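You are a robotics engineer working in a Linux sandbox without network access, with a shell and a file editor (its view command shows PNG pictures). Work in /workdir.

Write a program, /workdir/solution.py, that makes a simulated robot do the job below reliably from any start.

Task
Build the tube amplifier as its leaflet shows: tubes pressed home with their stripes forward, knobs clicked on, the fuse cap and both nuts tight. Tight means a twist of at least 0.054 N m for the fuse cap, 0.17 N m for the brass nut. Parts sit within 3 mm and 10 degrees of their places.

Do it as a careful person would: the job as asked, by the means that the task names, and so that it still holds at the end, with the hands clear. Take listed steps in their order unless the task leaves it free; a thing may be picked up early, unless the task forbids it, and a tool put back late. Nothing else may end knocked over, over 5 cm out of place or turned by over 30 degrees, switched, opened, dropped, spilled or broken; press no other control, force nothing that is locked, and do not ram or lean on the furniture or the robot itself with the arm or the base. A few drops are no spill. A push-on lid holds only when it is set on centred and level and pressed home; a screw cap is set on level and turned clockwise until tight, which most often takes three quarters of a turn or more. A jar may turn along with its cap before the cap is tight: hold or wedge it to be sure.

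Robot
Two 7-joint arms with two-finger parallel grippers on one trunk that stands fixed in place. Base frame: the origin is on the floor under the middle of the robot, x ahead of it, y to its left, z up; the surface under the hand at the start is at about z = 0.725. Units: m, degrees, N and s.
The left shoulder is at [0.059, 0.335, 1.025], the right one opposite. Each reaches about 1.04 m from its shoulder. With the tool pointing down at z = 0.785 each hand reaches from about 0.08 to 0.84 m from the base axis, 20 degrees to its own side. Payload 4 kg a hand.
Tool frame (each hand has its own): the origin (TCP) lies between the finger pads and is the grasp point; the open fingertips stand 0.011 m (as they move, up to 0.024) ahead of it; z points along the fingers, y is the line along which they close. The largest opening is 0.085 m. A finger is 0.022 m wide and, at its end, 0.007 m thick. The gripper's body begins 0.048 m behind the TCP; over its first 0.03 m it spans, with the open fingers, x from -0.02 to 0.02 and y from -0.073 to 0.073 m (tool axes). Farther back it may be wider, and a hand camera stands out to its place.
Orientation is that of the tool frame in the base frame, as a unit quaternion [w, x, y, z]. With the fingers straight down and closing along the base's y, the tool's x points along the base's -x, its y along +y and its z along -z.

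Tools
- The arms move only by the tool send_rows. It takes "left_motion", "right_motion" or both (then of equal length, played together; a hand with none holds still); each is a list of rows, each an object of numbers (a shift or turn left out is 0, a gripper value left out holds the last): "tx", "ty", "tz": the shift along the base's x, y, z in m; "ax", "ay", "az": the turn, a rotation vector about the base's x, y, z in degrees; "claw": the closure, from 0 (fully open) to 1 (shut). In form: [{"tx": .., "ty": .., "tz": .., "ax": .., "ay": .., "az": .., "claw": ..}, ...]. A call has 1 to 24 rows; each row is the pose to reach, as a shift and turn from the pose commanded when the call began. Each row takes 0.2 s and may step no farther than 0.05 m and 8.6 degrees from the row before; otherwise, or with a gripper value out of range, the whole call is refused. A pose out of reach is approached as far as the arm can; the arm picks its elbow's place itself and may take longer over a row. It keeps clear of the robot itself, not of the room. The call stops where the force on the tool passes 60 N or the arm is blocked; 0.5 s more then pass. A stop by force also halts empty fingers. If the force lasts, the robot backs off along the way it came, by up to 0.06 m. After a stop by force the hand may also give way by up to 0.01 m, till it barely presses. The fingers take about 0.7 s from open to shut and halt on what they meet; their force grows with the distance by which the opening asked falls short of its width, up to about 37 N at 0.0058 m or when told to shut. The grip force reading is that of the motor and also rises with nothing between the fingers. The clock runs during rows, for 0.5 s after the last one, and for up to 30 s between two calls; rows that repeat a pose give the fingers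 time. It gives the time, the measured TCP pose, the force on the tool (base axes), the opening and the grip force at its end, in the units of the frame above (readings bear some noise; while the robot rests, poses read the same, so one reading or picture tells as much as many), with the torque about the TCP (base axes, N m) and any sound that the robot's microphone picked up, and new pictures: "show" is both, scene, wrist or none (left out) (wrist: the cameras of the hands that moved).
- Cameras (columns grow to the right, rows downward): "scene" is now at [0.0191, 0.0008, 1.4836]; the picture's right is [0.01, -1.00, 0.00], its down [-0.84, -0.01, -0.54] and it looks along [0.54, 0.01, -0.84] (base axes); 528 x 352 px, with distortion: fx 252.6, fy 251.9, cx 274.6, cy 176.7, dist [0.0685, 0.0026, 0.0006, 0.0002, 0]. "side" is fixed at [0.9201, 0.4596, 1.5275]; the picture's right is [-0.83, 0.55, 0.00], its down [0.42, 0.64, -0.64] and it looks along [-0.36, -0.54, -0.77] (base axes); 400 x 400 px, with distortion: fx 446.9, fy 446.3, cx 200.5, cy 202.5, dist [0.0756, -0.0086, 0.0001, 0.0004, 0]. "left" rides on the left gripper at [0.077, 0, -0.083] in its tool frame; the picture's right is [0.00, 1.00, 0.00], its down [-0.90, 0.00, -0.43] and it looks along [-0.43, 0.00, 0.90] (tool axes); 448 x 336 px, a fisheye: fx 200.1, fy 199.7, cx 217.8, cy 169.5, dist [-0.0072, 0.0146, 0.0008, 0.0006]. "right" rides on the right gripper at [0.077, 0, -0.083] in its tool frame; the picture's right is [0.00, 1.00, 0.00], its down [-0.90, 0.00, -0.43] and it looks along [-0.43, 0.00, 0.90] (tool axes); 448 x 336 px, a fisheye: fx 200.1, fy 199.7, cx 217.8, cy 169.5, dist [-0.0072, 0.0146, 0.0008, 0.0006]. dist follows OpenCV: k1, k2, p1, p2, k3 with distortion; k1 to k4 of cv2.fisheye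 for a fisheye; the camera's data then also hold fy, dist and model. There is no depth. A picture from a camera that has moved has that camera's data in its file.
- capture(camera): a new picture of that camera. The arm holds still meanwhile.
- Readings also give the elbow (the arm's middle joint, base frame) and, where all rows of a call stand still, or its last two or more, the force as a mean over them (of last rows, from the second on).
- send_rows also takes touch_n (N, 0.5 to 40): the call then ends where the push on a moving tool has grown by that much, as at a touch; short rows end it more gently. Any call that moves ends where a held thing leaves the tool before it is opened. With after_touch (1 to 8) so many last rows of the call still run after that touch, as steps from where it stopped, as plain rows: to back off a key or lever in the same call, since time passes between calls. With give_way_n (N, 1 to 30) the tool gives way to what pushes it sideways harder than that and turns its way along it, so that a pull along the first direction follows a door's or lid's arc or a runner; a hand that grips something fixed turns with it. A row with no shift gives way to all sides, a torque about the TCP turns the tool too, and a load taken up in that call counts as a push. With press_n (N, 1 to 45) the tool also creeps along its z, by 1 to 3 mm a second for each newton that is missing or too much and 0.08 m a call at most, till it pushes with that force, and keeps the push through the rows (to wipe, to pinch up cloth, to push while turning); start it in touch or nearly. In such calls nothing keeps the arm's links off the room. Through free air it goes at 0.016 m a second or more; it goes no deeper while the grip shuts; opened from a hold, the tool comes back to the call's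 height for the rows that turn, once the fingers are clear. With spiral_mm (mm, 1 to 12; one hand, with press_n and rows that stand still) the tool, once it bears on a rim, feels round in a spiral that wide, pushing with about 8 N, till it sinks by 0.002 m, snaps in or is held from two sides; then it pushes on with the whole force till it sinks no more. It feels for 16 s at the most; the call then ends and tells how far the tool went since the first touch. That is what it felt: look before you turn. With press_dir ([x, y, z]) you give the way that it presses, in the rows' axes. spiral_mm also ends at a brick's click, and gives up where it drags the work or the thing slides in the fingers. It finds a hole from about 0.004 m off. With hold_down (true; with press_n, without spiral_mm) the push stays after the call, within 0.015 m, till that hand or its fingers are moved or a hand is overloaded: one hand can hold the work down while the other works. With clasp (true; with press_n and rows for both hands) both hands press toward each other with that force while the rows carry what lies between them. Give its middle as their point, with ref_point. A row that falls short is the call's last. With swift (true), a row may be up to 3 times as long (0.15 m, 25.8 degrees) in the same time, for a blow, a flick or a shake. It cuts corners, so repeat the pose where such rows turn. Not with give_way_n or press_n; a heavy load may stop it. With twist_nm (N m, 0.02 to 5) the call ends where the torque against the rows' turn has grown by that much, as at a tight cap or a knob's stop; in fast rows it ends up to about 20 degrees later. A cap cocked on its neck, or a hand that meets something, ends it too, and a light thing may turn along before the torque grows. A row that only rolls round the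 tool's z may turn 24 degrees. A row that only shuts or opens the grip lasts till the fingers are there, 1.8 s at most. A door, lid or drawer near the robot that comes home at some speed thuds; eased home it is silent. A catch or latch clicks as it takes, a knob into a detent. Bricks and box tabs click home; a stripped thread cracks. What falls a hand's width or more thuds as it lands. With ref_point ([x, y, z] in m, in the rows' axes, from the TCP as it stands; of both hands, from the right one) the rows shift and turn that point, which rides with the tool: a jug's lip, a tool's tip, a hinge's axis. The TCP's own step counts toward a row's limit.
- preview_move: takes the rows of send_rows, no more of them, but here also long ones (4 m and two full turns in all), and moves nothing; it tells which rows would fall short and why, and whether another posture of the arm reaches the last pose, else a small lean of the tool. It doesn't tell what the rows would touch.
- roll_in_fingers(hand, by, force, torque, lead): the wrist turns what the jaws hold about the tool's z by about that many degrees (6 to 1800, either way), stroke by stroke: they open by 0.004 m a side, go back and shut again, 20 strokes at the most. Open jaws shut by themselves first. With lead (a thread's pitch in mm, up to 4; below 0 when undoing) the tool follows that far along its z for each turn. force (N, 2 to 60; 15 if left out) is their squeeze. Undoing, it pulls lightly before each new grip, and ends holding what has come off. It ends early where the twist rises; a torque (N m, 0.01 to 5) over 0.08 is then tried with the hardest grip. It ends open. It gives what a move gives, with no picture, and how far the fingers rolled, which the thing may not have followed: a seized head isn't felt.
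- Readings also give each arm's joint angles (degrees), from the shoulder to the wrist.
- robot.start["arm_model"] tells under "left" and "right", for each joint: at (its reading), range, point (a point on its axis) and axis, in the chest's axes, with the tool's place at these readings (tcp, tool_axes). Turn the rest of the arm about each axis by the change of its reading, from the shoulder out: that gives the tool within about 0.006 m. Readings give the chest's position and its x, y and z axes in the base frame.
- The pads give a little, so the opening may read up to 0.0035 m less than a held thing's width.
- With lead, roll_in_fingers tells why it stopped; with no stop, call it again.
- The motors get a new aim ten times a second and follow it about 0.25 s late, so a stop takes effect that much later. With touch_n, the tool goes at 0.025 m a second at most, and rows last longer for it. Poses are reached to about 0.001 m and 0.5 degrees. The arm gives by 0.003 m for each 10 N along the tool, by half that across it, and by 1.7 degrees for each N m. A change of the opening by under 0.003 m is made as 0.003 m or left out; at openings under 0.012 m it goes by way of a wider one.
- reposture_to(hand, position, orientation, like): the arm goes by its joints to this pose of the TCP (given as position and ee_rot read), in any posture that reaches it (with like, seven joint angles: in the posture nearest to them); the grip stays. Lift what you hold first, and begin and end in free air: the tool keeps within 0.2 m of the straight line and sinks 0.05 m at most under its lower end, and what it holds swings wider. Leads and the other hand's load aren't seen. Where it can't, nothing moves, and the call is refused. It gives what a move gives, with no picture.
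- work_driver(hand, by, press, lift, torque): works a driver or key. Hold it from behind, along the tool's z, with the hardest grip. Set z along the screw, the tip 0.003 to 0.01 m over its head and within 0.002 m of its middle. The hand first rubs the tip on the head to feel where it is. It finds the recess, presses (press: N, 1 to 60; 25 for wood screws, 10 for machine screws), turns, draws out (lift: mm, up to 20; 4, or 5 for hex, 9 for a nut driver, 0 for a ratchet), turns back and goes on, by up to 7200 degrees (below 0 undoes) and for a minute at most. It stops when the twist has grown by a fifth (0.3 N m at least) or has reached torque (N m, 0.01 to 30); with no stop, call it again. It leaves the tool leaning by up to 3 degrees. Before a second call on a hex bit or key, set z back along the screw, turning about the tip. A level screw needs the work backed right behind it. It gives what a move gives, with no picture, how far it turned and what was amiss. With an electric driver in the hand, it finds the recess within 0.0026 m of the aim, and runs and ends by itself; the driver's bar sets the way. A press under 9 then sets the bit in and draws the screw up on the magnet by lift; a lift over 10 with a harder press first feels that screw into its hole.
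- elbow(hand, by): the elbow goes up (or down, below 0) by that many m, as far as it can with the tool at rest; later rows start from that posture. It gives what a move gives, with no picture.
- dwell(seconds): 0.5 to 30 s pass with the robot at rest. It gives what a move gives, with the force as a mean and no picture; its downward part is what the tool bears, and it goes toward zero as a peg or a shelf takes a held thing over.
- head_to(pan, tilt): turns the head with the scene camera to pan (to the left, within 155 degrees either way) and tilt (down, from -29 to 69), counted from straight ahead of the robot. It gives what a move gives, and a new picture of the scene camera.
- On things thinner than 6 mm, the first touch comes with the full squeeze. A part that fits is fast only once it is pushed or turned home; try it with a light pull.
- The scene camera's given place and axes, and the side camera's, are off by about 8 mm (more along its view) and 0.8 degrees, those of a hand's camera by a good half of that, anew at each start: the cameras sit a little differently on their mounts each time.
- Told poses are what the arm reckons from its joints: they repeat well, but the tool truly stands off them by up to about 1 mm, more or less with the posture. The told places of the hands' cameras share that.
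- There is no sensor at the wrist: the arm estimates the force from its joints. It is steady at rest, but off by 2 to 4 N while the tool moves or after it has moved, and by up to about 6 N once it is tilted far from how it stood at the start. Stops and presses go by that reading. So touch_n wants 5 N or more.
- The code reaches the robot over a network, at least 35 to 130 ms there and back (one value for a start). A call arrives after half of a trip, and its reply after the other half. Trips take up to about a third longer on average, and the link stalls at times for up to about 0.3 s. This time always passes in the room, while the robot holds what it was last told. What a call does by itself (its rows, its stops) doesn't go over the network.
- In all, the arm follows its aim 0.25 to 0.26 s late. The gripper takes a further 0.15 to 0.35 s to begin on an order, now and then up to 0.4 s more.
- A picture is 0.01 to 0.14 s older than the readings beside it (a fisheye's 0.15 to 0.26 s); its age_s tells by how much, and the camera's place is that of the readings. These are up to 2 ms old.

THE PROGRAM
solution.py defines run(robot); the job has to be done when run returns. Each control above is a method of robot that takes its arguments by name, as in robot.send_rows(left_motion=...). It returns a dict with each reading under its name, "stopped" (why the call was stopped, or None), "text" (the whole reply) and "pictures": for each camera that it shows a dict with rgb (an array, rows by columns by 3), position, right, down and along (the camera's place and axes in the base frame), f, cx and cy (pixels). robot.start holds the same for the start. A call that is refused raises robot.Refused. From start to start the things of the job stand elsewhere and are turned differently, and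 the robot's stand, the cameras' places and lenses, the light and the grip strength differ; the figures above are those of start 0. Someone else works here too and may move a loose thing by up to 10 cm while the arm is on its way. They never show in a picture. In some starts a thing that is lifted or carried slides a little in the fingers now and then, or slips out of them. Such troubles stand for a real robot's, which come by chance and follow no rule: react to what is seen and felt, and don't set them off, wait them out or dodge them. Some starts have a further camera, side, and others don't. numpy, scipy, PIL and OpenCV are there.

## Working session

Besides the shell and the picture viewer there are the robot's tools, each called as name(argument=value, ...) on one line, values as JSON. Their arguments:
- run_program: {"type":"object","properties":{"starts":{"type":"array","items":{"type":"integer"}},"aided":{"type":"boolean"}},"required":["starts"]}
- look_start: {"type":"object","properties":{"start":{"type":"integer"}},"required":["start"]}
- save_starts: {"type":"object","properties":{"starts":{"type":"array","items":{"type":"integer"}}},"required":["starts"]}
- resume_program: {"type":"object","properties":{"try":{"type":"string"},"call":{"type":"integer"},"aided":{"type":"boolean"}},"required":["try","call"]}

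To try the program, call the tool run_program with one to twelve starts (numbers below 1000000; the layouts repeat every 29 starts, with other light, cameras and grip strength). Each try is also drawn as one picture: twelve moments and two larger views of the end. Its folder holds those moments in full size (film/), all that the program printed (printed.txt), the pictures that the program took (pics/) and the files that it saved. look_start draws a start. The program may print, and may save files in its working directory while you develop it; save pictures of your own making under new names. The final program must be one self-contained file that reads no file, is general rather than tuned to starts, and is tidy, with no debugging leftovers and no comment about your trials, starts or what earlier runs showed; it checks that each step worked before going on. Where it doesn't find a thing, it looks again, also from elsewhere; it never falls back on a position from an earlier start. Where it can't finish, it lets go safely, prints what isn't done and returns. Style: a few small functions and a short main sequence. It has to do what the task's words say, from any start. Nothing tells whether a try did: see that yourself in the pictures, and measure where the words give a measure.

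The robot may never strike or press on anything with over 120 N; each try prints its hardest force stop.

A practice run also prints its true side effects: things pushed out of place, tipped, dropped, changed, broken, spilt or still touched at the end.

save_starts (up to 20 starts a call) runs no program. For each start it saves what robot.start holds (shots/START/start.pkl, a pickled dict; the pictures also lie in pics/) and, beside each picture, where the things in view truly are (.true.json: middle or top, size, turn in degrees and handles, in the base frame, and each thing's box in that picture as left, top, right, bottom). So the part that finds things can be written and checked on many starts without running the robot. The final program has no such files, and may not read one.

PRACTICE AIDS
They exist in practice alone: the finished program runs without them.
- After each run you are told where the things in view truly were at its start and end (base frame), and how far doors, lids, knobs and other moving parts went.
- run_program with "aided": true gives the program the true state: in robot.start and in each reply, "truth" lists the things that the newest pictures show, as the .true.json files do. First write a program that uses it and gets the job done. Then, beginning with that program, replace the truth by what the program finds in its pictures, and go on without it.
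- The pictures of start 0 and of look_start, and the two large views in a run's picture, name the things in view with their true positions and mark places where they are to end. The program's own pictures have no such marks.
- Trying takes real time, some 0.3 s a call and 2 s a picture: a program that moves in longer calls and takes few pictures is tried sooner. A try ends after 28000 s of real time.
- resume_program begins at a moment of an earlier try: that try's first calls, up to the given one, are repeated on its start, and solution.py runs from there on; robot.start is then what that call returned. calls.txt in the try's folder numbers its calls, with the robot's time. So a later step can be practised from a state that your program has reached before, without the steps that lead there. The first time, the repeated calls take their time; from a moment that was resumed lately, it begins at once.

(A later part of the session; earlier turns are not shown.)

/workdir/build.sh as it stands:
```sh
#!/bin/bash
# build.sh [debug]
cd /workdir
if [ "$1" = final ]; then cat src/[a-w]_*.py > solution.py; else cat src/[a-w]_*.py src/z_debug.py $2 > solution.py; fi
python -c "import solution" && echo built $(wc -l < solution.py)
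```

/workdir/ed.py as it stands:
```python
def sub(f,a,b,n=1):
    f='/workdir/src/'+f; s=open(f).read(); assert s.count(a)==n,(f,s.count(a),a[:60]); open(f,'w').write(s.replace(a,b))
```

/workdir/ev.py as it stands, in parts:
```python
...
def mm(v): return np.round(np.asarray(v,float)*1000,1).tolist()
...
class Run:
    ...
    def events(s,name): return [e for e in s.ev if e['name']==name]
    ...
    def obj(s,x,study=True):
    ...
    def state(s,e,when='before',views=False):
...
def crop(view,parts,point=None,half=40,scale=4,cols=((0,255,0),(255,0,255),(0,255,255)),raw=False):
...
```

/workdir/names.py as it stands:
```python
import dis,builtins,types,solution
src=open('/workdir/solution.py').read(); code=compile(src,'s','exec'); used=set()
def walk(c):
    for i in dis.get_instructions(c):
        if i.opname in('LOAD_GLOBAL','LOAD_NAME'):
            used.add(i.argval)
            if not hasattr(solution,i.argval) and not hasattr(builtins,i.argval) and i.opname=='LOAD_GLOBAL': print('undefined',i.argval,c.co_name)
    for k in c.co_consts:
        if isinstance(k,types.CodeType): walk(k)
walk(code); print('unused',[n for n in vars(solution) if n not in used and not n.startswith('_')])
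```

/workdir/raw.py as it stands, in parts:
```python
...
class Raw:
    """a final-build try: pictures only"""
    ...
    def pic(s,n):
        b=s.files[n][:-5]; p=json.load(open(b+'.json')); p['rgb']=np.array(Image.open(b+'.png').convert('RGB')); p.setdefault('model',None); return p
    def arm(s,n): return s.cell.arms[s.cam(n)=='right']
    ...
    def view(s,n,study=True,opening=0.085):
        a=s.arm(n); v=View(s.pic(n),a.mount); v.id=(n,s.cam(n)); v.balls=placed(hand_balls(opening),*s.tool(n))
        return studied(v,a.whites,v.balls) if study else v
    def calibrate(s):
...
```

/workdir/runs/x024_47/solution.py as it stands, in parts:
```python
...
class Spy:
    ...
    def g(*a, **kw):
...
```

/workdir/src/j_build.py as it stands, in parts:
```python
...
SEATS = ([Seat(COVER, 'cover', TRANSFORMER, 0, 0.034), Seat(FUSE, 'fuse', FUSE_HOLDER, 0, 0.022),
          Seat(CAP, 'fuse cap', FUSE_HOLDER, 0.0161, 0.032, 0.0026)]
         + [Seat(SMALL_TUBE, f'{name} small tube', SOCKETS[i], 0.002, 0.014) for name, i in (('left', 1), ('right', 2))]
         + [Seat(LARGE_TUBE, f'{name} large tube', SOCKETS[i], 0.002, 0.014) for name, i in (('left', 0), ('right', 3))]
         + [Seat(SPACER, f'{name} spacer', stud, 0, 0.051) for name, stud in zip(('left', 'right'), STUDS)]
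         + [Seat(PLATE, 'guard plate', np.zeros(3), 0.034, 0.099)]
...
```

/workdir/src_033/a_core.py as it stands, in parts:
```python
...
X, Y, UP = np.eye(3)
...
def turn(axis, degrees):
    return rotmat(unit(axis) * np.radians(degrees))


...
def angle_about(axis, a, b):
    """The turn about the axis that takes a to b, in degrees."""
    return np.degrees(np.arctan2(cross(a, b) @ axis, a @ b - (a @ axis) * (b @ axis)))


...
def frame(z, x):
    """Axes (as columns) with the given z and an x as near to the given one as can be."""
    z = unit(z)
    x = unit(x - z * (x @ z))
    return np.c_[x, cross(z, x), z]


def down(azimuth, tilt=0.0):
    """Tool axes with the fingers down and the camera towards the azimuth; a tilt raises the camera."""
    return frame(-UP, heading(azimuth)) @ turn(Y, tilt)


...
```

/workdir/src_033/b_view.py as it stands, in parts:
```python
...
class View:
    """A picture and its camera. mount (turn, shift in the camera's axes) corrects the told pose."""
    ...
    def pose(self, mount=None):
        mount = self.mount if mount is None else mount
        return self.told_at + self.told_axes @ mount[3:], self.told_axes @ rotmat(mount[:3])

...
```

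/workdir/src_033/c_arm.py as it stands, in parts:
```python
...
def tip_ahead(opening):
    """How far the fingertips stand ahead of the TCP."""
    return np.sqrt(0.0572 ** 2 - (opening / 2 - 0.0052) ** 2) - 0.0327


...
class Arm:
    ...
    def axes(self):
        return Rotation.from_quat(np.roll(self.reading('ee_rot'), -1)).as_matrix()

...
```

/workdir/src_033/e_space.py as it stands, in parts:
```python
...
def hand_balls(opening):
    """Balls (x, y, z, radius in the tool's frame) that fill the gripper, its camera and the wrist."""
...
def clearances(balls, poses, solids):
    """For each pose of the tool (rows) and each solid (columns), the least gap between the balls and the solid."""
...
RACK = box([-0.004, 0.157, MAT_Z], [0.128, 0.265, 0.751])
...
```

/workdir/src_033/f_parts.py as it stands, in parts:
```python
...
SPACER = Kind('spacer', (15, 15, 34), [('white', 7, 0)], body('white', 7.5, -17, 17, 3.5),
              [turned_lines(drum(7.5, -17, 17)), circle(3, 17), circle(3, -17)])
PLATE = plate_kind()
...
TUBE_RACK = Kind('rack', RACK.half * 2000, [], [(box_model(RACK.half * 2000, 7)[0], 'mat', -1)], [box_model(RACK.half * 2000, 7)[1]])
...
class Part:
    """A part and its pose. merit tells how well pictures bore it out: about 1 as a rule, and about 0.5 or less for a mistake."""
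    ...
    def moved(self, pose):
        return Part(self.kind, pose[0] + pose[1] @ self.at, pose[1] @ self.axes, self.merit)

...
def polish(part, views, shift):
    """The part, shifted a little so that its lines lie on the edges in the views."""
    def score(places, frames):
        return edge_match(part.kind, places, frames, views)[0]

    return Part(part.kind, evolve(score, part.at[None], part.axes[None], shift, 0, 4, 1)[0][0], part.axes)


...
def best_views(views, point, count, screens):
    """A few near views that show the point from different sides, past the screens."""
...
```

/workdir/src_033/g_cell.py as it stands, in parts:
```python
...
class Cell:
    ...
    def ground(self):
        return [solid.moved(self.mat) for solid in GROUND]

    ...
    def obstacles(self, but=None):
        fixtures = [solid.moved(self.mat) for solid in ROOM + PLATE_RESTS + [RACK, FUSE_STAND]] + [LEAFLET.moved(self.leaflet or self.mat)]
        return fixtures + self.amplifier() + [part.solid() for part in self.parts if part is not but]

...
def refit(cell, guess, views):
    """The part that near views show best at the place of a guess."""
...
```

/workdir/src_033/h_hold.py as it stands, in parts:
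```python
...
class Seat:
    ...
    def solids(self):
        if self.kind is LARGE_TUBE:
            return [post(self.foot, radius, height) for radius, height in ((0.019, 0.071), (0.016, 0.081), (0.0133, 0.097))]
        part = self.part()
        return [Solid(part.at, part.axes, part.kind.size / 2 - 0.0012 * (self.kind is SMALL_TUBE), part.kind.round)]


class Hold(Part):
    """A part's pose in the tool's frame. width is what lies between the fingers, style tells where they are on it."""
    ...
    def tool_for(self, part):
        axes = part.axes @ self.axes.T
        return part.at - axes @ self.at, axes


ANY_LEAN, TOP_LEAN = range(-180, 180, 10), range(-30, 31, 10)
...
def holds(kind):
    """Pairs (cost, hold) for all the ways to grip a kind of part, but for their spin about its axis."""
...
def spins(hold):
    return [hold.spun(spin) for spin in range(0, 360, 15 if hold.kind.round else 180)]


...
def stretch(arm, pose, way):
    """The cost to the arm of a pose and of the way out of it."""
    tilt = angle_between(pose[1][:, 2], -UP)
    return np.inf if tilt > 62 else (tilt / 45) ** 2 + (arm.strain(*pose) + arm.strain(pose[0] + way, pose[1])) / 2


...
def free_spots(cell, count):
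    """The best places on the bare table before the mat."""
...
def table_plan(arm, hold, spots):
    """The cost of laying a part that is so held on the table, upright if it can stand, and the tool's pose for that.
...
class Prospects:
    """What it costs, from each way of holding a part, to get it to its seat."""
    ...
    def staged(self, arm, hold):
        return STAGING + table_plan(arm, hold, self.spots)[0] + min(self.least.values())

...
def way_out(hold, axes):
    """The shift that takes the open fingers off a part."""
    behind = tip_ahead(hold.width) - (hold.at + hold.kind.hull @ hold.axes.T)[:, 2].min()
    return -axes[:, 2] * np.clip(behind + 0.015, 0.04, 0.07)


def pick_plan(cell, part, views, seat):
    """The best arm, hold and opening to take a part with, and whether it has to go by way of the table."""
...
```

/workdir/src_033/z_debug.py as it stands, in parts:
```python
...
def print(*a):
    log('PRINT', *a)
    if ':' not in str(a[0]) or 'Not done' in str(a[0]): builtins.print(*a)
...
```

```bash
cd /workdir && cat > t68.py <<'E'
from raw import *
r=Raw(33,321)
ns=[745,748,753,766,769,773,788,1185,1188,1193]
ns=[n for n in r.files if 730<n<790]+[1185,1193]
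print(ns)
ims=[]
for n in ns[:12]:
    v=View(r.pic(n),np.zeros(6)); ims.append(crop(v,[],np.array([0.758,-0.23,0.732]) if n!=788 else np.array([0.51,-0.459,0.75]),half=50,scale=3,raw=True))
ims+=[ims[0]*0]*(-len(ims)%4)
Image.fromarray(np.vstack([np.hstack(ims[i:i+4]) for i in range(0,len(ims),4)])).save('v321.png')
E
python t68.py; sed -n '752,790p' runs/033_start321/calls.txt; cat src/h_hold.py
```

```text
[733, 736, 741, 745, 748, 753, 766, 769, 773, 788, 1185, 1193]
752 1568.9 s dwell
753 1569.0 s capture
754 1574.3 s send_rows
755 1577.2 s send_rows
756 1578.3 s dwell
757 1579.5 s dwell
758 1579.6 s capture
759 1586.9 s send_rows
760 1589.3 s send_rows
761 1591.6 s send_rows
762 1593.2 s send_rows
763 1595.1 s send_rows
764 1596.4 s send_rows
765 1598.0 s send_rows
766 1599.3 s send_rows
767 1601.0 s send_rows
768 1603.7 s send_rows
769 1605.4 s elbow
770 1607.1 s send_rows
771 1608.2 s dwell
772 1608.4 s capture
773 1613.8 s send_rows
774 1615.7 s send_rows
775 1617.3 s elbow
776 1619.0 s send_rows
777 1620.2 s dwell
778 1620.4 s capture
779 1622.0 s elbow
780 1624.5 s send_rows
781 1625.6 s dwell
782 1625.8 s capture
783 1629.1 s send_rows
784 1630.3 s dwell
785 1630.4 s capture
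786 1636.0 s send_rows
787 1636.9 s send_rows
788 1638.0 s dwell
789 1638.2 s capture
790 1639.8 s send_rows


# --- Planning grips ---

class Seat:
    """Where a part is to sit, in the chassis's frame: the height of its foot, that at which the foot first meets its
    place, and how much of the way down it is screwed."""

    def __init__(self, kind, name, place, height, rim, thread=0.0):
        self.kind, self.name, self.foot, self.drop, self.thread = kind, name, np.r_[place[:2], height], rim - height, thread
        self.spins = [0] if kind in TUBES else range(0, 360, 15 if kind.round else 180)

    def part(self, spin=0):
        return Part(self.kind, self.foot + UP * self.kind.height / 2, turn(UP, spin))

    def solids(self):
        if self.kind is LARGE_TUBE:
            return [post(self.foot, radius, height) for radius, height in ((0.019, 0.071), (0.016, 0.081), (0.0133, 0.097))]
        part = self.part()
        return [Solid(part.at, part.axes, part.kind.size / 2 - 0.0012 * (self.kind is SMALL_TUBE), part.kind.round)]


class Hold(Part):
    """A part's pose in the tool's frame. width is what lies between the fingers, style tells where they are on it."""

    def __init__(self, kind, at, axes, width, style):
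        super().__init__(kind, at, axes)
        self.width, self.style = width, style

    @property
    def lean(self):
        """The tool's tilt when the part is upright."""
        return angle_about(Y, self.axes[:, 2], -UP)

    def posed(self, at, axes):
        return Hold(self.kind, at, axes, self.width, self.style)

    def spun(self, degrees):
        return self.posed(self.at, self.axes @ turn(UP, degrees))

    def tool_for(self, part):
        axes = part.axes @ self.axes.T
        return part.at - axes @ self.at, axes


ANY_LEAN, TOP_LEAN = range(-180, 180, 10), range(-30, 31, 10)
FUSE_LEAN, BASE_LEAN, GLASS_LEAN = ([side * lean for side in (-1, 1) for lean in range(least, most + 1, 10)]
                                    for least, most in ((40, 130), (70, 130), (60, 90)))
# Ways to grip, in mm: style, width, height over the foot, how far the fingertips reach past that point, leans.
GRIPS = {
    COVER: [('top', 42, 26, (8, 0), ANY_LEAN), ('long', 74, 20, (8, 0, -8), ANY_LEAN)],
    FUSE: [('top', 6, 28, (3.5,), TOP_LEAN), ('side', 6, 29, (1.5,), FUSE_LEAN)],
    CAP: [('top', 20, 11, (5, 2, -1), ANY_LEAN)],
    SMALL_TUBE: [('top', 28.8, 55, (8,), TOP_LEAN), ('base', 31, 21, (9, 4, 2), BASE_LEAN), ('glass', 28.8, 50, (8, 4, 2), GLASS_LEAN)],
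    LARGE_TUBE: [('top', 38, 60, (9,), TOP_LEAN), ('base', 31, 21, (9, 4, 2), BASE_LEAN), ('glass', 38, 58, (9, 4, 2), GLASS_LEAN)],
    SPACER: [('top', 15.5, 24, (6, 3, 0), ANY_LEAN)],
    PLATE: [('top', 56, 2.5, (5, 1.5), range(-35, 36, 5))],
    NUT: [('top', 22.5, 6, (4, 1.5, -1), ANY_LEAN)],
    KNOB: [('top', 24, 9, (5, 2, -1), ANY_LEAN)],
}
STAGING, PASSING = 2.0, 1.2


@cache
def holds(kind):
    """Pairs (cost, hold) for all the ways to grip a kind of part, but for their spin about its axis."""
    found = []
    for style, width, height, depths, leans in GRIPS[kind]:
        for depth, lean, aside in product(depths, leans, (-0.048, -0.027, 0.027, 0.048) if kind is PLATE else (0,)):
            axes = down(0, lean).T @ turn(UP, 90 * (style == 'long'))
            at = UP * (tip_ahead(width / 1000) - depth / 1000) + axes @ [aside, 0, kind.height / 2 - height / 1000]
            found.append((0.08 * (depths[0] - depth) + 1.5 * (abs(aside) > 0.04), Hold(kind, at, axes, width / 1000, style)))
    return found


def spins(hold):
    return [hold.spun(spin) for spin in range(0, 360, 15 if hold.kind.round else 180)]


def cheapest(choices, extra):
    """Of rows (cost, ...), the one whose cost with extra(...) added is least. extra is asked only where it matters."""
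    best = (np.inf, None)
    for cost, *rest in sorted(choices, key=lambda choice: choice[0]):
        if cost >= best[0]:
            break
        best = min(best, (cost + extra(*rest), rest), key=lambda choice: choice[0])
    return best


def stretch(arm, pose, way):
    """The cost to the arm of a pose and of the way out of it."""
    tilt = angle_between(pose[1][:, 2], -UP)
    return np.inf if tilt > 62 else (tilt / 45) ** 2 + (arm.strain(*pose) + arm.strain(pose[0] + way, pose[1])) / 2


def crowding(pose, opening, way, solids, least=0.0):
    """The cost of what comes near the hand at a pose and on the way out of it; what is fixed must leave the least gap."""
    gaps = clearances(hand_balls(opening), [(pose[0] + share * way, pose[1]) for share in (0, 0.15, 0.4, 0.7, 1)], solids).min(0)
    if any(gap < least and not solid.loose for gap, solid in zip(gaps, solids)):
        return np.inf
    return np.sum(np.clip(1 - gaps / 0.004, 0, 2.5) ** 2)


def clutter(pose, opening, views):
    """The cost of the fingers standing where no view shows bare floor, and more so where all show cloth."""
    balls = hand_balls(opening)
    points = placed(balls[balls[:, 2] > -0.035], *pose)[None, :, :3]
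    floor, cloth = (np.array([view.sample(points, material_map(view, name)) for view in views]) for name in ('floor', 'cloth'))
    hidden = 1 - np.array([view.sample(points, view.clear) for view in views])
    costs = 6 * np.clip((hidden - floor).min(0), 0, 1) + 25 * np.clip((hidden + cloth).min(0), 0, 1)
    return np.mean(costs * (points[..., 2] < 0.79))


def seat_plan(arm, hold, seat):
    """The cost of setting a part that is so held on its seat, and the best spin for it there."""
    cell, way = arm.cell, UP * (seat.drop + 0.015)
    if abs(hold.lean) > (52 if seat.kind is FUSE else 36) or hold.style not in ('top', 'side'):
        return np.inf, None
    poses = {spin: hold.tool_for(seat.part(spin).moved(cell.chassis)) for spin in seat.spins}
    solids = cell.obstacles()
    cost, best = cheapest([(stretch(arm, pose, way) + abs(hold.lean) / 40, spin) for spin, pose in poses.items()],
                          lambda spin: crowding(poses[spin], hold.width + 0.006, way, solids))
    return cost, best and best[0]


def free_spots(cell, count):
    """The best places on the bare table before the mat."""
    grid, bare = cell.table
    room = np.min([solid.distance(grid + UP * 0.015) for solid in cell.obstacles()], 0)
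    score = np.minimum(room, 0.11) + 0.05 * np.minimum(bare, 0) - 0.25 * np.hypot(grid[..., 0] - 0.42, 0.5 * grid[..., 1])
    spots = []
    for _ in range(count):
        spots.append(grid.reshape(-1, 3)[score.argmax()])
        score -= np.linalg.norm(grid - spots[-1], axis=2) < 0.1
    return spots


def righting(cell, part, solids):
    """The cost of the grip, from the side of its top, by which a lying part can be stood up."""
    axes = down(angle_about(UP, X, part.axes[:, 2]), -45)
    pose = part.at - 0.025 * axes[:, 2], axes
    return min(stretch(arm, pose, UP * 0.03) for arm in cell.arms) + crowding(pose, part.kind.width + 0.02, -0.04 * axes[:, 2], solids)


def table_plan(arm, hold, spots):
    """The cost of laying a part that is so held on the table, upright if it can stand, and the tool's pose for that.
    After several such moves or troubles for one seat, chance has a say."""
    cell, stands = arm.cell, hold.kind not in TUBES + (FUSE,)
    solids, choices = cell.obstacles(), []
    for quarter in (0,) if hold.kind is PLATE else (-1, 0, 1) if stands else (-1, 1):
        level = wrap(hold.lean - 90 * quarter)
        for spot, azimuth, tilt in product(spots, range(0, 360, 20), {level, np.clip(level, -35, 50)}):
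            axes, topple = down(azimuth, tilt), (tilt != level) * (8 + abs(tilt - level) / 10)
            hull = (hold.at + hold.kind.hull @ hold.axes.T) @ axes.T
            at = np.r_[(spot - axes @ hold.at)[:2], spot[2] - hull[:, 2].min()]
            cost = stretch(arm, (at, axes), UP * 0.03) + 2.5 * STAGING * abs(quarter) + topple
            choices.append((cost + max(cell.stagings + cell.troubles - 3, 0) * cell.random.random(), (at, axes), at + hull, quarter))

    def hindrance(pose, hull, quarter):
        if min(solid.distance(hull).min() for solid in solids) < 0.01:
            return np.inf
        later = min(righting(cell, hold.moved(pose), solids), 10) if quarter and stands else 0
        return later + crowding(pose, hold.width + 0.012, -0.04 * pose[1][:, 2], solids + cell.ground())

    cost, best = cheapest(choices, hindrance)
    return cost, best and best[0]


class Prospects:
    """What it costs, from each way of holding a part, to get it to its seat."""

    def __init__(self, cell, seat):
        self.seat, self.spots = seat, free_spots(cell, 2)
        upright = [hold for _, hold in holds(seat.kind) if abs(hold.lean) < 36]
        self.least = {arm: cheapest([(abs(hold.lean) / 40, each) for hold in upright
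                                     for each in (spins(hold) if seat.kind in TUBES else [hold])],
                                    lambda hold: seat_plan(arm, hold, seat)[0])[0] for arm in cell.arms}

    def direct(self, arm, hold):
        return seat_plan(arm, hold, self.seat)[0]

    def staged(self, arm, hold):
        return STAGING + table_plan(arm, hold, self.spots)[0] + min(self.least.values())

    def passed(self, arm, hold):
        """By passing a tube from hand to hand."""
        if hold.style == 'base':
            return PASSING + self.least[arm.other] + 2 * (hold.lean < 0) * (hold.lean > -100)
        return 2 * PASSING + self.least[arm]


def way_out(hold, axes):
    """The shift that takes the open fingers off a part."""
    behind = tip_ahead(hold.width) - (hold.at + hold.kind.hull @ hold.axes.T)[:, 2].min()
    return -axes[:, 2] * np.clip(behind + 0.015, 0.04, 0.07)


def pick_plan(cell, part, views, seat):
    """The best arm, hold and opening to take a part with, and whether it has to go by way of the table."""
    prospects, kind = Prospects(cell, seat), part.kind
    on_edge = abs(cell.ground()[1].distance(np.r_[part.at[:2], MAT_Z - 0.009]) + 0.001) < 0.016 and part.at[2] < MAT_Z + kind.height / 2 - 0.002
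    steady = kind in TUBES + (COVER, FUSE, PLATE) or (part.tilt < 12 and not (on_edge and part.at[2] > TABLE_Z + kind.height / 2 + 0.002))
    solids, choices, failures = cell.ground() + cell.obstacles(but=part), [], cell.failures(part)
    ends = [part] + [part.upturned()] * (kind in SYMMETRIC)

    @cache
    def onward(arm, hold, spun):
        direct = prospects.direct(arm, spun) if steady else np.inf
        if kind in TUBES:
            direct = min(direct, prospects.passed(arm, hold))
        return min((direct, False), (staged(arm, hold) if direct > STAGING else np.inf, True))

    staged = cache(prospects.staged)
    for arm, end, (cost, hold) in product(cell.arms, ends, holds(kind)):
        for spun in spins(hold):
            pose = spun.tool_for(end)
            if pose[1][2, 2] < -0.45 and (effort := stretch(arm, pose, UP * 0.03)) < np.inf:
                doubt = sum(max(5 * np.sum(axes * pose[1]) - 13.5, 0) + 0.2 * cell.random.random() for axes in failures)
                choices += [(cost + effort + doubt + narrow, arm, hold, spun, end, min(hold.width + play, MAX_OPENING))
                            for play, narrow in ((0.02, 0), (0.009, 0.6))]

    def hindrance(arm, hold, spun, end, opening):
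        pose = spun.tool_for(end)
        cost = crowding(pose, opening, way_out(hold, pose[1]), solids, -0.002 * min(len(failures), 2))
        return cost if cost == np.inf else cost + clutter(pose, opening, views) + onward(arm, hold, spun if kind in TUBES else hold)[0]

    _, best = cheapest(choices, hindrance)
    if not best:
        cell.failed_grips.append((part.at, np.eye(3)))
        raise Trouble(f'no way to grip the {kind.name}')
    arm, hold, spun, end, opening = best
    return arm, spun, spun.tool_for(end), opening, onward(arm, hold, spun if kind in TUBES else hold)[1]
```

View /workdir/v321.png

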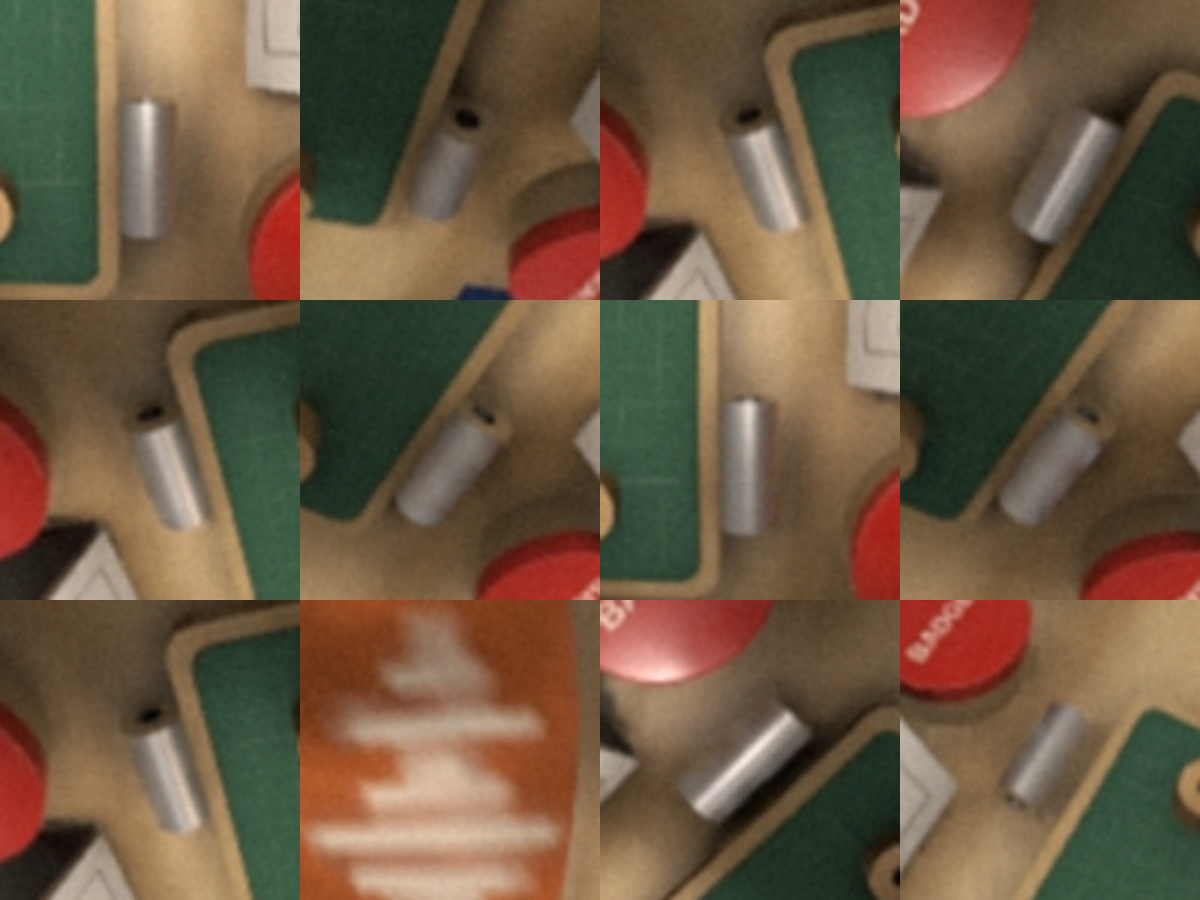

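```bash
cd /workdir && python - <<'E'
from ed import sub
sub('h_hold.py','''        """The tool's tilt when the part is upright."""
        return angle_about(Y, self.axes[:, 2], -UP)''','''        """The tool's tilt when the part is upright. Held by its ends, a part can only be laid down."""
        return 90.0 if self.style == 'ends' else angle_about(Y, self.axes[:, 2], -UP)''')
sub('h_hold.py',"""    SPACER: [('top', 15.5, 24, (6, 3, 0), ANY_LEAN)],""","""    SPACER: [('top', 15.5, 24, (6, 3, 0), ANY_LEAN), ('ends', 34, 17, (4.5, 2), (0,))],""")
sub('h_hold.py',"""turn(UP, 90 * (style == 'long'))
""","""turn(UP, 90 * (style == 'long')) @ turn(X, 90 * (style == 'ends'))
""")
sub('h_hold.py',"""            found.append((0.08 * (depths[0] - depth) + 1.5 * (abs(aside) > 0.04), Hold(kind, at, axes, width / 1000, style)))""",
"""            cost = 0.08 * (depths[0] - depth) + 1.5 * (abs(aside) > 0.04) + 3 * (style == 'ends')
            found.append((cost, Hold(kind, at, axes, width / 1000, style)))""")
E
grep -n "^SPACER" -A3 src/f_parts.py; grep -n "style" src/[a-w]_*.py | grep -v h_hold | cut -c1-150
cat > t69.py <<'E'
from raw import *
r=Raw(33,321); c=r.calibrate(); g=RACK.moved(c.mat); rack=polish(Part(TUBE_RACK,g.at,g.axes),best_views(r.views,g.at,4,[]),np.array([0.004,0.004,0])); c.mat=c.mat[0]+rack.at-g.at,c.mat[1]
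c.fitted=[x for q in SEATS[:8] for x in q.solids()]; c.seats=SEATS[8:]; c.parts=[Part(PLATE,np.array([0.703,0.002,0.7495]),turn(UP,90),0.8)]
V=[r.view(n) for n in (733,736,741)]
p=refit(c,Part(SPACER,np.array([0.755,-0.23,0.733]),frame(Y,X),0.5),V); print(mm(p.at),p.axes[:,2],p.merit,SPACER.size); c.parts.append(p)
for k in range(3):
    t=time.time(); arm,hold,pose,opening,staged=pick_plan(c,p,V,SEATS[8]); print(arm.name,hold.style,mm(pose[0]),pose[1][:,2],pose[1][:,1],opening,staged,mm(way_out(hold,pose[1])),'tip z',pose[0][2]-tip_ahead(hold.width),round(time.time()-t,1))
    cost,q=table_plan(arm,hold,free_spots(c,2)); z=hold.moved(q); print('   lay',cost,mm(q[0]),q[1][:,2],mm(z.at),z.axes[:,2])
    c.failed_grips.append((p.at,pose[1]))
E
cat > t70.py <<'E'
from ev import *
for d in sorted(glob.glob('runs/031_start*')+glob.glob('runs/028_start*')):
    r=Run('/workdir/'+d)
    for e in r.events('pick_plan'):
        if e['args'][1][1]!='spacer' or 'result' not in e or abs(e['args'][1][3][2,2])>0.9: continue
        c=r.state(e); p=min(c.parts,key=lambda q:np.linalg.norm(q.at-e['args'][1][2])); t=time.time()
        try: a=pick_plan(c,p,r.obj(e['args'][2]),r.obj(e['args'][3])); print(r.name,e['n'],a[1].style,round(a[1].lean),'was',round(r.obj(e['result'][1]).lean),mm(a[2][0]-e['result'][2][0]),round(time.time()-t,1),flush=True)
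        except Trouble as x: print(r.name,x)
E
(timeout 70 python t70.py > t70.log 2>&1 &); timeout 70 python t69.py; sleep 20; cat t70.log
```

```text
197:SPACER = Kind('spacer', (15, 15, 34), [('white', 7, 0)], body('white', 7.5, -17, 17, 3.5),
198-              [turned_lines(drum(7.5, -17, 17)), circle(3, 17), circle(3, -17)])
199-PLATE = plate_kind()
200-NUT = Kind('nut', (22, 22, 12), [('brass', 10, 0)], body('brass', 11, -6, 6, 4),
src/i_handle.py:99:    towards = other.side if hold.style == 'base' else arm.side
src/i_handle.py:110:        rolls = [(own[0], own[1] @ turn(UP, roll)) for roll in range(0, 360, 60 if hold.style == 'top' else 360)]
src/i_handle.py:113:        if theirs.style == 'top':
src/i_handle.py:197:        if arm.hold.style == 'base':
src/i_handle.py:198:            offers = [(cost + prospects.direct(arm.other, each), each) for cost, hold in holds(seat.kind) if hold.style == 'top'
src/i_handle.py:203:                      if hold.style == 'base' and cost == 0 and 65 < hold.lean < 115 for each in spins(hold)[::2]]
src/i_handle.py:204:        if arm.hold.style == 'top':
[755.3, -229.8, 732.3] [ 0.0135 -0.9998  0.0162] 1.1063668006096563 [0.015 0.015 0.034]
028_start121 565 top 60 was 90 [-0.8, 26.1, -2.0] 13.4
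028_start121 591 top 60 was 60 [0.0, 0.0, 0.0] 19.5
Traceback (most recent call last):
  File "/workdir/t69.py", line 7, in <module>
    t=time.time(); arm,hold,pose,opening,staged=pick_plan(c,p,V,SEATS[8]); print(arm.name,hold.style,mm(pose[0]),pose[1][:,2],pose[1][:,1],opening,staged,mm(way_out(hold,pose[1])),'tip z',pose[0][2]-tip_ahead(hold.width),round(time.time()-t,1))
                                                ~~~~~~~~~^^^^^^^^^^^^^^^^
  File "/workdir/src/h_hold.py", line 231, in pick_plan
    raise Trouble(f'no way to grip the {kind.name}')
ev.Trouble: no way to grip the spacer
```

```bash
cd /workdir && sed -n 40,100p src/e_space.py; cat > t71.py <<'E'
exec(open('t69.py').read().split('for k in range(3)')[0])
sol=c.ground()+c.obstacles(but=p); pr=Prospects(c,SEATS[8]); print(pr.least)
for cost,h in holds(SPACER):
    if h.style=='ends':
        for s in spins(h):
            pose=s.tool_for(p)
            if pose[1][2,2]<-0.45:
                for op in (0.054,0.043):
                    gaps=clearances(hand_balls(op),[(pose[0]+sh*way_out(h,pose[1]),pose[1]) for sh in (0,.15,.4,.7,1)],sol).min(0)
                    print(cost,pose[1][:,2].round(2),op,round(stretch(c.arms[1],pose,UP*.03),1),[(i,round(g*1000,1)) for i,g in enumerate(gaps) if g<0.004])
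        print('staged',pr.staged(c.arms[1],h))
E
timeout 60 python t71.py; cat t70.log
```

```text
    half += [(0, y / 4 + 0.047, -0.085, 0.017), (-0.05, 0.009, -0.074, 0.014), (-0.048, 0.008, -0.094, 0.015),
             (0.082, 0.013, -0.099, 0.02), (0.08, 0.032, -0.101, 0.018), (0.058, 0.02, -0.118, 0.024)]
    middle = [(0, 0, -0.094, 0.037), (0, 0, -0.12, 0.042), (0, 0, -0.16, 0.047), (0, 0, -0.21, 0.05),
              (0, 0, -0.26, 0.06), (0, 0, -HAND, 0.08)]
    return np.vstack([half, np.multiply(half, [1, -1, 1, 1]), middle])


def placed(balls, at, axes):
    return np.c_[at + balls[:, :3] @ axes.T, balls[:, 3]]


def hand_solids(arm):
    return [solid.moved((arm.at, arm.axes)) for solid in (
        box([-0.012, -arm.opening / 2 - 0.008, -0.02], [0.012, arm.opening / 2 + 0.008, 0.024]),
        box([-0.021, -0.073, -0.1], [0.021, 0.073, -0.015]), box([-0.064, -0.025, -0.11], [0, 0.025, -0.06]),
        box([0, -0.05, -0.14], [0.102, 0.05, -0.079]), post([0, 0, -0.06], 0.05, -0.33))]


def carried_balls(arm):
    """Balls that fill the hand and what it holds."""
    balls = hand_balls(arm.opening)
    if arm.hold:
        size = arm.hold.kind.size
        radius, long = np.median(size) / 2, size.argmax()
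        along = np.linspace(-1, 1, 9) * (size[long] / 2 - radius / 2)
        balls = np.r_[balls, np.c_[arm.hold.at + along[:, None] * arm.hold.axes[:, long], np.full(9, radius)]]
    return balls


def clearances(balls, poses, solids):
    """For each pose of the tool (rows) and each solid (columns), the least gap between the balls and the solid."""
    points = np.array([at + balls[:, :3] @ axes.T for at, axes in poses])
    low, high = points.min((0, 1)), points.max((0, 1))
    gaps = np.full((len(poses), len(solids)), 0.05)
    for i, solid in enumerate(solids):
        if np.linalg.norm(solid.at - np.clip(solid.at, low, high)) < np.linalg.norm(solid.half) + 0.1:
            gaps[:, i] = np.minimum(0.05, (solid.distance(points) - balls[:, 3]).min(1))
    return gaps


OVER_DECK = box([-0.137, DECK_FRONT, -0.035], [0.137, DECK_BACK, 0.05])


def chassis_solids():
    return ([box([-0.137, DECK_FRONT - 0.002, -0.035], [0.137, DECK_BACK, 0]),
             box(TRANSFORMER - [0.034, 0.018, TRANSFORMER[2]], TRANSFORMER + [0.034, 0.018, 0]),
             post(FUSE_HOLDER, 0.007, -FUSE_HOLDER[2])]
            + [post(p, 0.018, -p[2]) for p in SOCKETS] + [post(p, 0.003, -p[2]) for p in STUDS]
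            + [post(p, 0.003, 0.015) for p in SHAFTS])


# The mat's frame: origin under its middle on the floor, x away from the robot, y to the left.
GROUND = [box([-1, -1, 0.5], [1, 1, TABLE_Z]), box([-0.14, -0.27, TABLE_Z], [0.14, 0.27, MAT_Z])]
PLATE_RESTS = [box([0.06, y - 0.004, MAT_Z], [0.13, y + 0.004, 0.747]) for y in (-0.09, 0.09)]
RACK = box([-0.004, 0.157, MAT_Z], [0.128, 0.265, 0.751])
RACK_TOP = [box([low, 0.158, MAT_Z], [high, 0.264, 0.751]) for low, high in ((-0.003, 0.009), (0.031, 0.094), (0.116, 0.127))]
FUSE_STAND = post([0.105, -0.24, MAT_Z], 0.009, 0.012)
ROOM = [box([-1, -0.8, 0.5], [1, -0.58, 2]), box([0.24, -0.6, 1.15], [0.5, 0.6, 1.4])]
OFF_LIMITS = [box([0.165, -1, 0.5], [1, -0.4, 1]), box([-1, -1, 0.5], [-0.395, 1, 1]), box([0.35, -1, 0.5], [1, 1, 1]),
              box([-1, -1, 0.5], [1, -0.56, 1]), box([-1, 0.545, 0.5], [1, 1, 1])]
BY_THE_TRAY = box([0.11, -1, 0.5], [1, -0.36, 1])
[755.3, -229.8, 732.3] [ 0.0135 -0.9998  0.0162] 1.1063668006096563 [0.015 0.015 0.034]
{<ev.Arm object at 0x7f5cf9e36120>: np.float64(0.0015093929255454938), <ev.Arm object at 0x7f5cf9ce07d0>: np.float64(0.009426258331208973)}
3.0 [ 0.83  0.   -0.55] 0.054 inf [(0, np.float64(-2.7)), (1, np.float64(-8.6))]
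3.0 [ 0.83  0.   -0.55] 0.043 inf [(0, np.float64(-3.7)), (1, np.float64(-7.5)), (7, np.float64(3.0))]
3.0 [ 0.66 -0.   -0.75] 0.054 inf [(0, np.float64(-1.0)), (1, np.float64(-6.5))]
3.0 [ 0.66 -0.   -0.75] 0.043 inf [(0, np.float64(-2.3)), (1, np.float64(-6.7))]
3.0 [ 0.45 -0.01 -0.89] 0.054 inf [(0, np.float64(1.0)), (1, np.float64(-4.8))]
3.0 [ 0.45 -0.01 -0.89] 0.043 inf [(0, np.float64(-0.6)), (1, np.float64(-5.3))]
3.0 [ 0.2  -0.01 -0.98] 0.054 0.1 [(0, np.float64(3.1)), (1, np.float64(-5.0))]
3.0 [ 0.2  -0.01 -0.98] 0.043 0.1 [(0, np.float64(1.3)), (1, np.float64(-4.5))]
3.0 [-0.06 -0.02 -1.  ] 0.054 0.9 [(1, np.float64(-4.6)), (8, np.float64(-14.8))]
3.0 [-0.06 -0.02 -1.  ] 0.043 0.9 [(0, np.float64(2.4)), (1, np.float64(-4.6)), (8, np.float64(-14.8))]
3.0 [-0.32 -0.02 -0.95] 0.054 inf [(0, np.float64(2.1)), (1, np.float64(-2.8)), (3, np.float64(-11.7)), (8, np.float64(-33.5))]
3.0 [-0.32 -0.02 -0.95] 0.043 inf [(0, np.float64(0.4)), (1, np.float64(-4.2)), (3, np.float64(-11.7)), (8, np.float64(-33.5))]
3.0 [-0.55 -0.02 -0.83] 0.054 inf [(0, np.float64(0.1)), (1, np.float64(-0.7)), (8, np.float64(-61.3))]
3.0 [-0.55 -0.02 -0.83] 0.043 inf [(0, np.float64(-1.5)), (1, np.float64(-2.6)), (8, np.float64(-61.3))]
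3.0 [-0.75 -0.02 -0.66] 0.054 inf [(0, np.float64(-1.8)), (1, np.float64(1.3)), (8, np.float64(-35.7))]
3.0 [-0.75 -0.02 -0.66] 0.043 inf [(0, np.float64(-3.0)), (1, np.float64(-0.5)), (8, np.float64(-35.7))]
staged 8.567505446732675
3.2 [ 0.83  0.   -0.55] 0.054 inf [(0, np.float64(-1.3)), (1, np.float64(-8.0))]
3.2 [ 0.83  0.   -0.55] 0.043 inf [(0, np.float64(-2.3)), (1, np.float64(-8.3)), (7, np.float64(2.9))]
3.2 [ 0.66 -0.   -0.75] 0.054 inf [(0, np.float64(0.9)), (1, np.float64(-5.8))]
3.2 [ 0.66 -0.   -0.75] 0.043 inf [(0, np.float64(-0.5)), (1, np.float64(-6.0))]
3.2 [ 0.45 -0.01 -0.89] 0.054 inf [(0, np.float64(3.2)), (1, np.float64(-5.9))]
3.2 [ 0.45 -0.01 -0.89] 0.043 inf [(0, np.float64(1.6)), (1, np.float64(-5.0))]
3.2 [ 0.2  -0.01 -0.98] 0.054 0.1 [(1, np.float64(-4.4))]
3.2 [ 0.2  -0.01 -0.98] 0.043 0.1 [(0, np.float64(3.7)), (1, np.float64(-5.0))]
3.2 [-0.06 -0.02 -1.  ] 0.054 1.0 [(1, np.float64(-2.3)), (8, np.float64(-14.2))]
3.2 [-0.06 -0.02 -1.  ] 0.043 1.0 [(1, np.float64(-4.2)), (8, np.float64(-14.2))]
3.2 [-0.32 -0.02 -0.95] 0.054 inf [(1, np.float64(-0.3)), (3, np.float64(-14.0)), (8, np.float64(-33.5))]
3.2 [-0.32 -0.02 -0.95] 0.043 inf [(0, np.float64(2.8)), (1, np.float64(-2.1)), (3, np.float64(-14.0)), (8, np.float64(-33.5))]
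3.2 [-0.55 -0.02 -0.83] 0.054 inf [(0, np.float64(2.2)), (1, np.float64(1.8)), (8, np.float64(-59.5))]
3.2 [-0.55 -0.02 -0.83] 0.043 inf [(0, np.float64(0.6)), (1, np.float64(-0.1)), (8, np.float64(-59.5))]
3.2 [-0.75 -0.02 -0.66] 0.054 inf [(0, np.float64(-0.2)), (1, np.float64(3.8)), (8, np.float64(-34.8))]
3.2 [-0.75 -0.02 -0.66] 0.043 inf [(0, np.float64(-1.4)), (1, np.float64(1.9)), (8, np.float64(-34.8))]
staged 8.536553504812355
028_start121 565 top 60 was 90 [-0.8, 26.1, -2.0] 13.4
028_start121 591 top 60 was 60 [0.0, 0.0, 0.0] 19.5
028_start128 697 top 60 was 60 [0.0, 0.0, 0.0] 9.8
028_start128 729 top 60 was 100 [0.2, 16.5, -2.7] 9.8
```

```bash
cd /workdir && pkill -f t70.py; python - <<'E'
from ed import sub
sub('h_hold.py',"""        for depth, lean, aside in product(depths, leans, (-0.048, -0.027, 0.027, 0.048) if kind is PLATE else (0,)):
""","""        asides = (-0.048, -0.027, 0.027, 0.048) if kind is PLATE else (-0.0065, -0.004, 0.004, 0.0065) if style == 'ends' else (0,)
        for depth, lean, aside in product(depths, leans, asides):
""")
E
(timeout 50 python t70.py > t70.log 2>&1 &); timeout 70 python t69.py; cat t70.log
```

```text
[755.3, -229.8, 732.3] [ 0.0135 -0.9998  0.0162] 1.1063668006096563 [0.015 0.015 0.034]
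right ends [757.9, -229.4, 752.0] [ 0.2007 -0.0132 -0.9796] [ 0.0135 -0.9998  0.0162] 0.054000000000000006 True [-8.0, 0.5, 39.2] tip z 0.7287501965502202 4.5
   lay 6.5186607085795565 [423.7, -188.9, 751.3] [ 0.  0. -1.] [420.5, -194.5, 732.5] [ 0.866 -0.5    0.   ]
right top [756.9, -236.3, 756.8] [-0.0597 -0.017  -0.9981] [-0.9981 -0.0125  0.0599] 0.035500000000000004 True [2.4, 0.7, 39.9] tip z 0.732397272407936 6.7
   lay 6.440710338874791 [427.1, -192.1, 756.9] [-0. -0. -1.] [420.5, -194.5, 732.4] [0.9397 0.342  0.    ]
right top [756.9, -236.3, 756.8] [-0.0597 -0.017  -0.9981] [ 0.9981  0.0125 -0.0599] 0.035500000000000004 True [2.4, 0.7, 39.9] tip z 0.7323972724079313 8.1
   lay 6.469958535451855 [425.9, -199.0, 756.9] [-0.  0. -1.] [420.5, -194.5, 732.4] [ 0.766  -0.6428  0.    ]
028_start121 565 top 60 was 90 [-0.8, 26.1, -2.0] 14.2
```

```bash
cd /workdir && pkill -f t70.py; ./build.sh final && python names.py; diff solution.py final_033.py; cp solution.py final_034.py; rm -rf src_034; cp -r src src_034; for r in 033 031; do for d in runs/${r}_start*; do echo $d $(stat -c %y $d/pics/$(ls -tr $d/pics | head -1) | cut -c12-19) $(stat -c %y $d/film.png | cut -c12-19) $(stat -c %y $d/calls.txt | cut -c12-19); done; done
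```

```text
built 2145
unused ['run']
1446,1447c1446,1447
<         """The tool's tilt when the part is upright. Held by its ends, a part can only be laid down."""
<         return 90.0 if self.style == 'ends' else angle_about(Y, self.axes[:, 2], -UP)
---
>         """The tool's tilt when the part is upright."""
>         return angle_about(Y, self.axes[:, 2], -UP)
1470c1470
<     SPACER: [('top', 15.5, 24, (6, 3, 0), ANY_LEAN), ('ends', 34, 17, (4.5, 2), (0,))],
---
>     SPACER: [('top', 15.5, 24, (6, 3, 0), ANY_LEAN)],
1483,1485c1483,1484
<         asides = (-0.048, -0.027, 0.027, 0.048) if kind is PLATE else (-0.0065, -0.004, 0.004, 0.0065) if style == 'ends' else (0,)
<         for depth, lean, aside in product(depths, leans, asides):
<             axes = down(0, lean).T @ turn(UP, 90 * (style == 'long')) @ turn(X, 90 * (style == 'ends'))
---
>         for depth, lean, aside in product(depths, leans, (-0.048, -0.027, 0.027, 0.048) if kind is PLATE else (0,)):
>             axes = down(0, lean).T @ turn(UP, 90 * (style == 'long'))
1487,1488c1486
<             cost = 0.08 * (depths[0] - depth) + 1.5 * (abs(aside) > 0.04) + 3 * (style == 'ends')
<             found.append((cost, Hold(kind, at, axes, width / 1000, style)))
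---
>             found.append((0.08 * (depths[0] - depth) + 1.5 * (abs(aside) > 0.04), Hold(kind, at, axes, width / 1000, style)))
runs/033_start312 00:00:00 00:00:00 00:00:00
runs/033_start313 00:00:00 00:00:00 00:00:00
runs/033_start314 00:00:00 00:00:00 00:00:00
runs/033_start315 00:00:00 00:00:00 00:00:00
runs/033_start316 00:00:00 00:00:00 00:00:00
runs/033_start317 00:00:00 00:00:00 00:00:00
runs/033_start318 00:00:00 00:00:00 00:00:00
runs/033_start319 00:00:00 00:00:00 00:00:00
runs/033_start320 00:00:00 00:00:00 00:00:00
runs/033_start321 00:00:00 00:00:00 00:00:00
runs/033_start322 00:00:00 00:00:00 00:00:00
runs/033_start323 00:00:00 00:00:00 00:00:00
runs/031_start203 00:00:00 00:00:00 00:00:00
runs/031_start211 00:00:00 00:00:00 00:00:00
runs/031_start213 00:00:00 00:00:00 00:00:00
runs/031_start227 00:00:00 00:00:00 00:00:00
runs/031_start241 00:00:00 00:00:00 00:00:00
runs/031_start252 00:00:00 00:00:00 00:00:00
```

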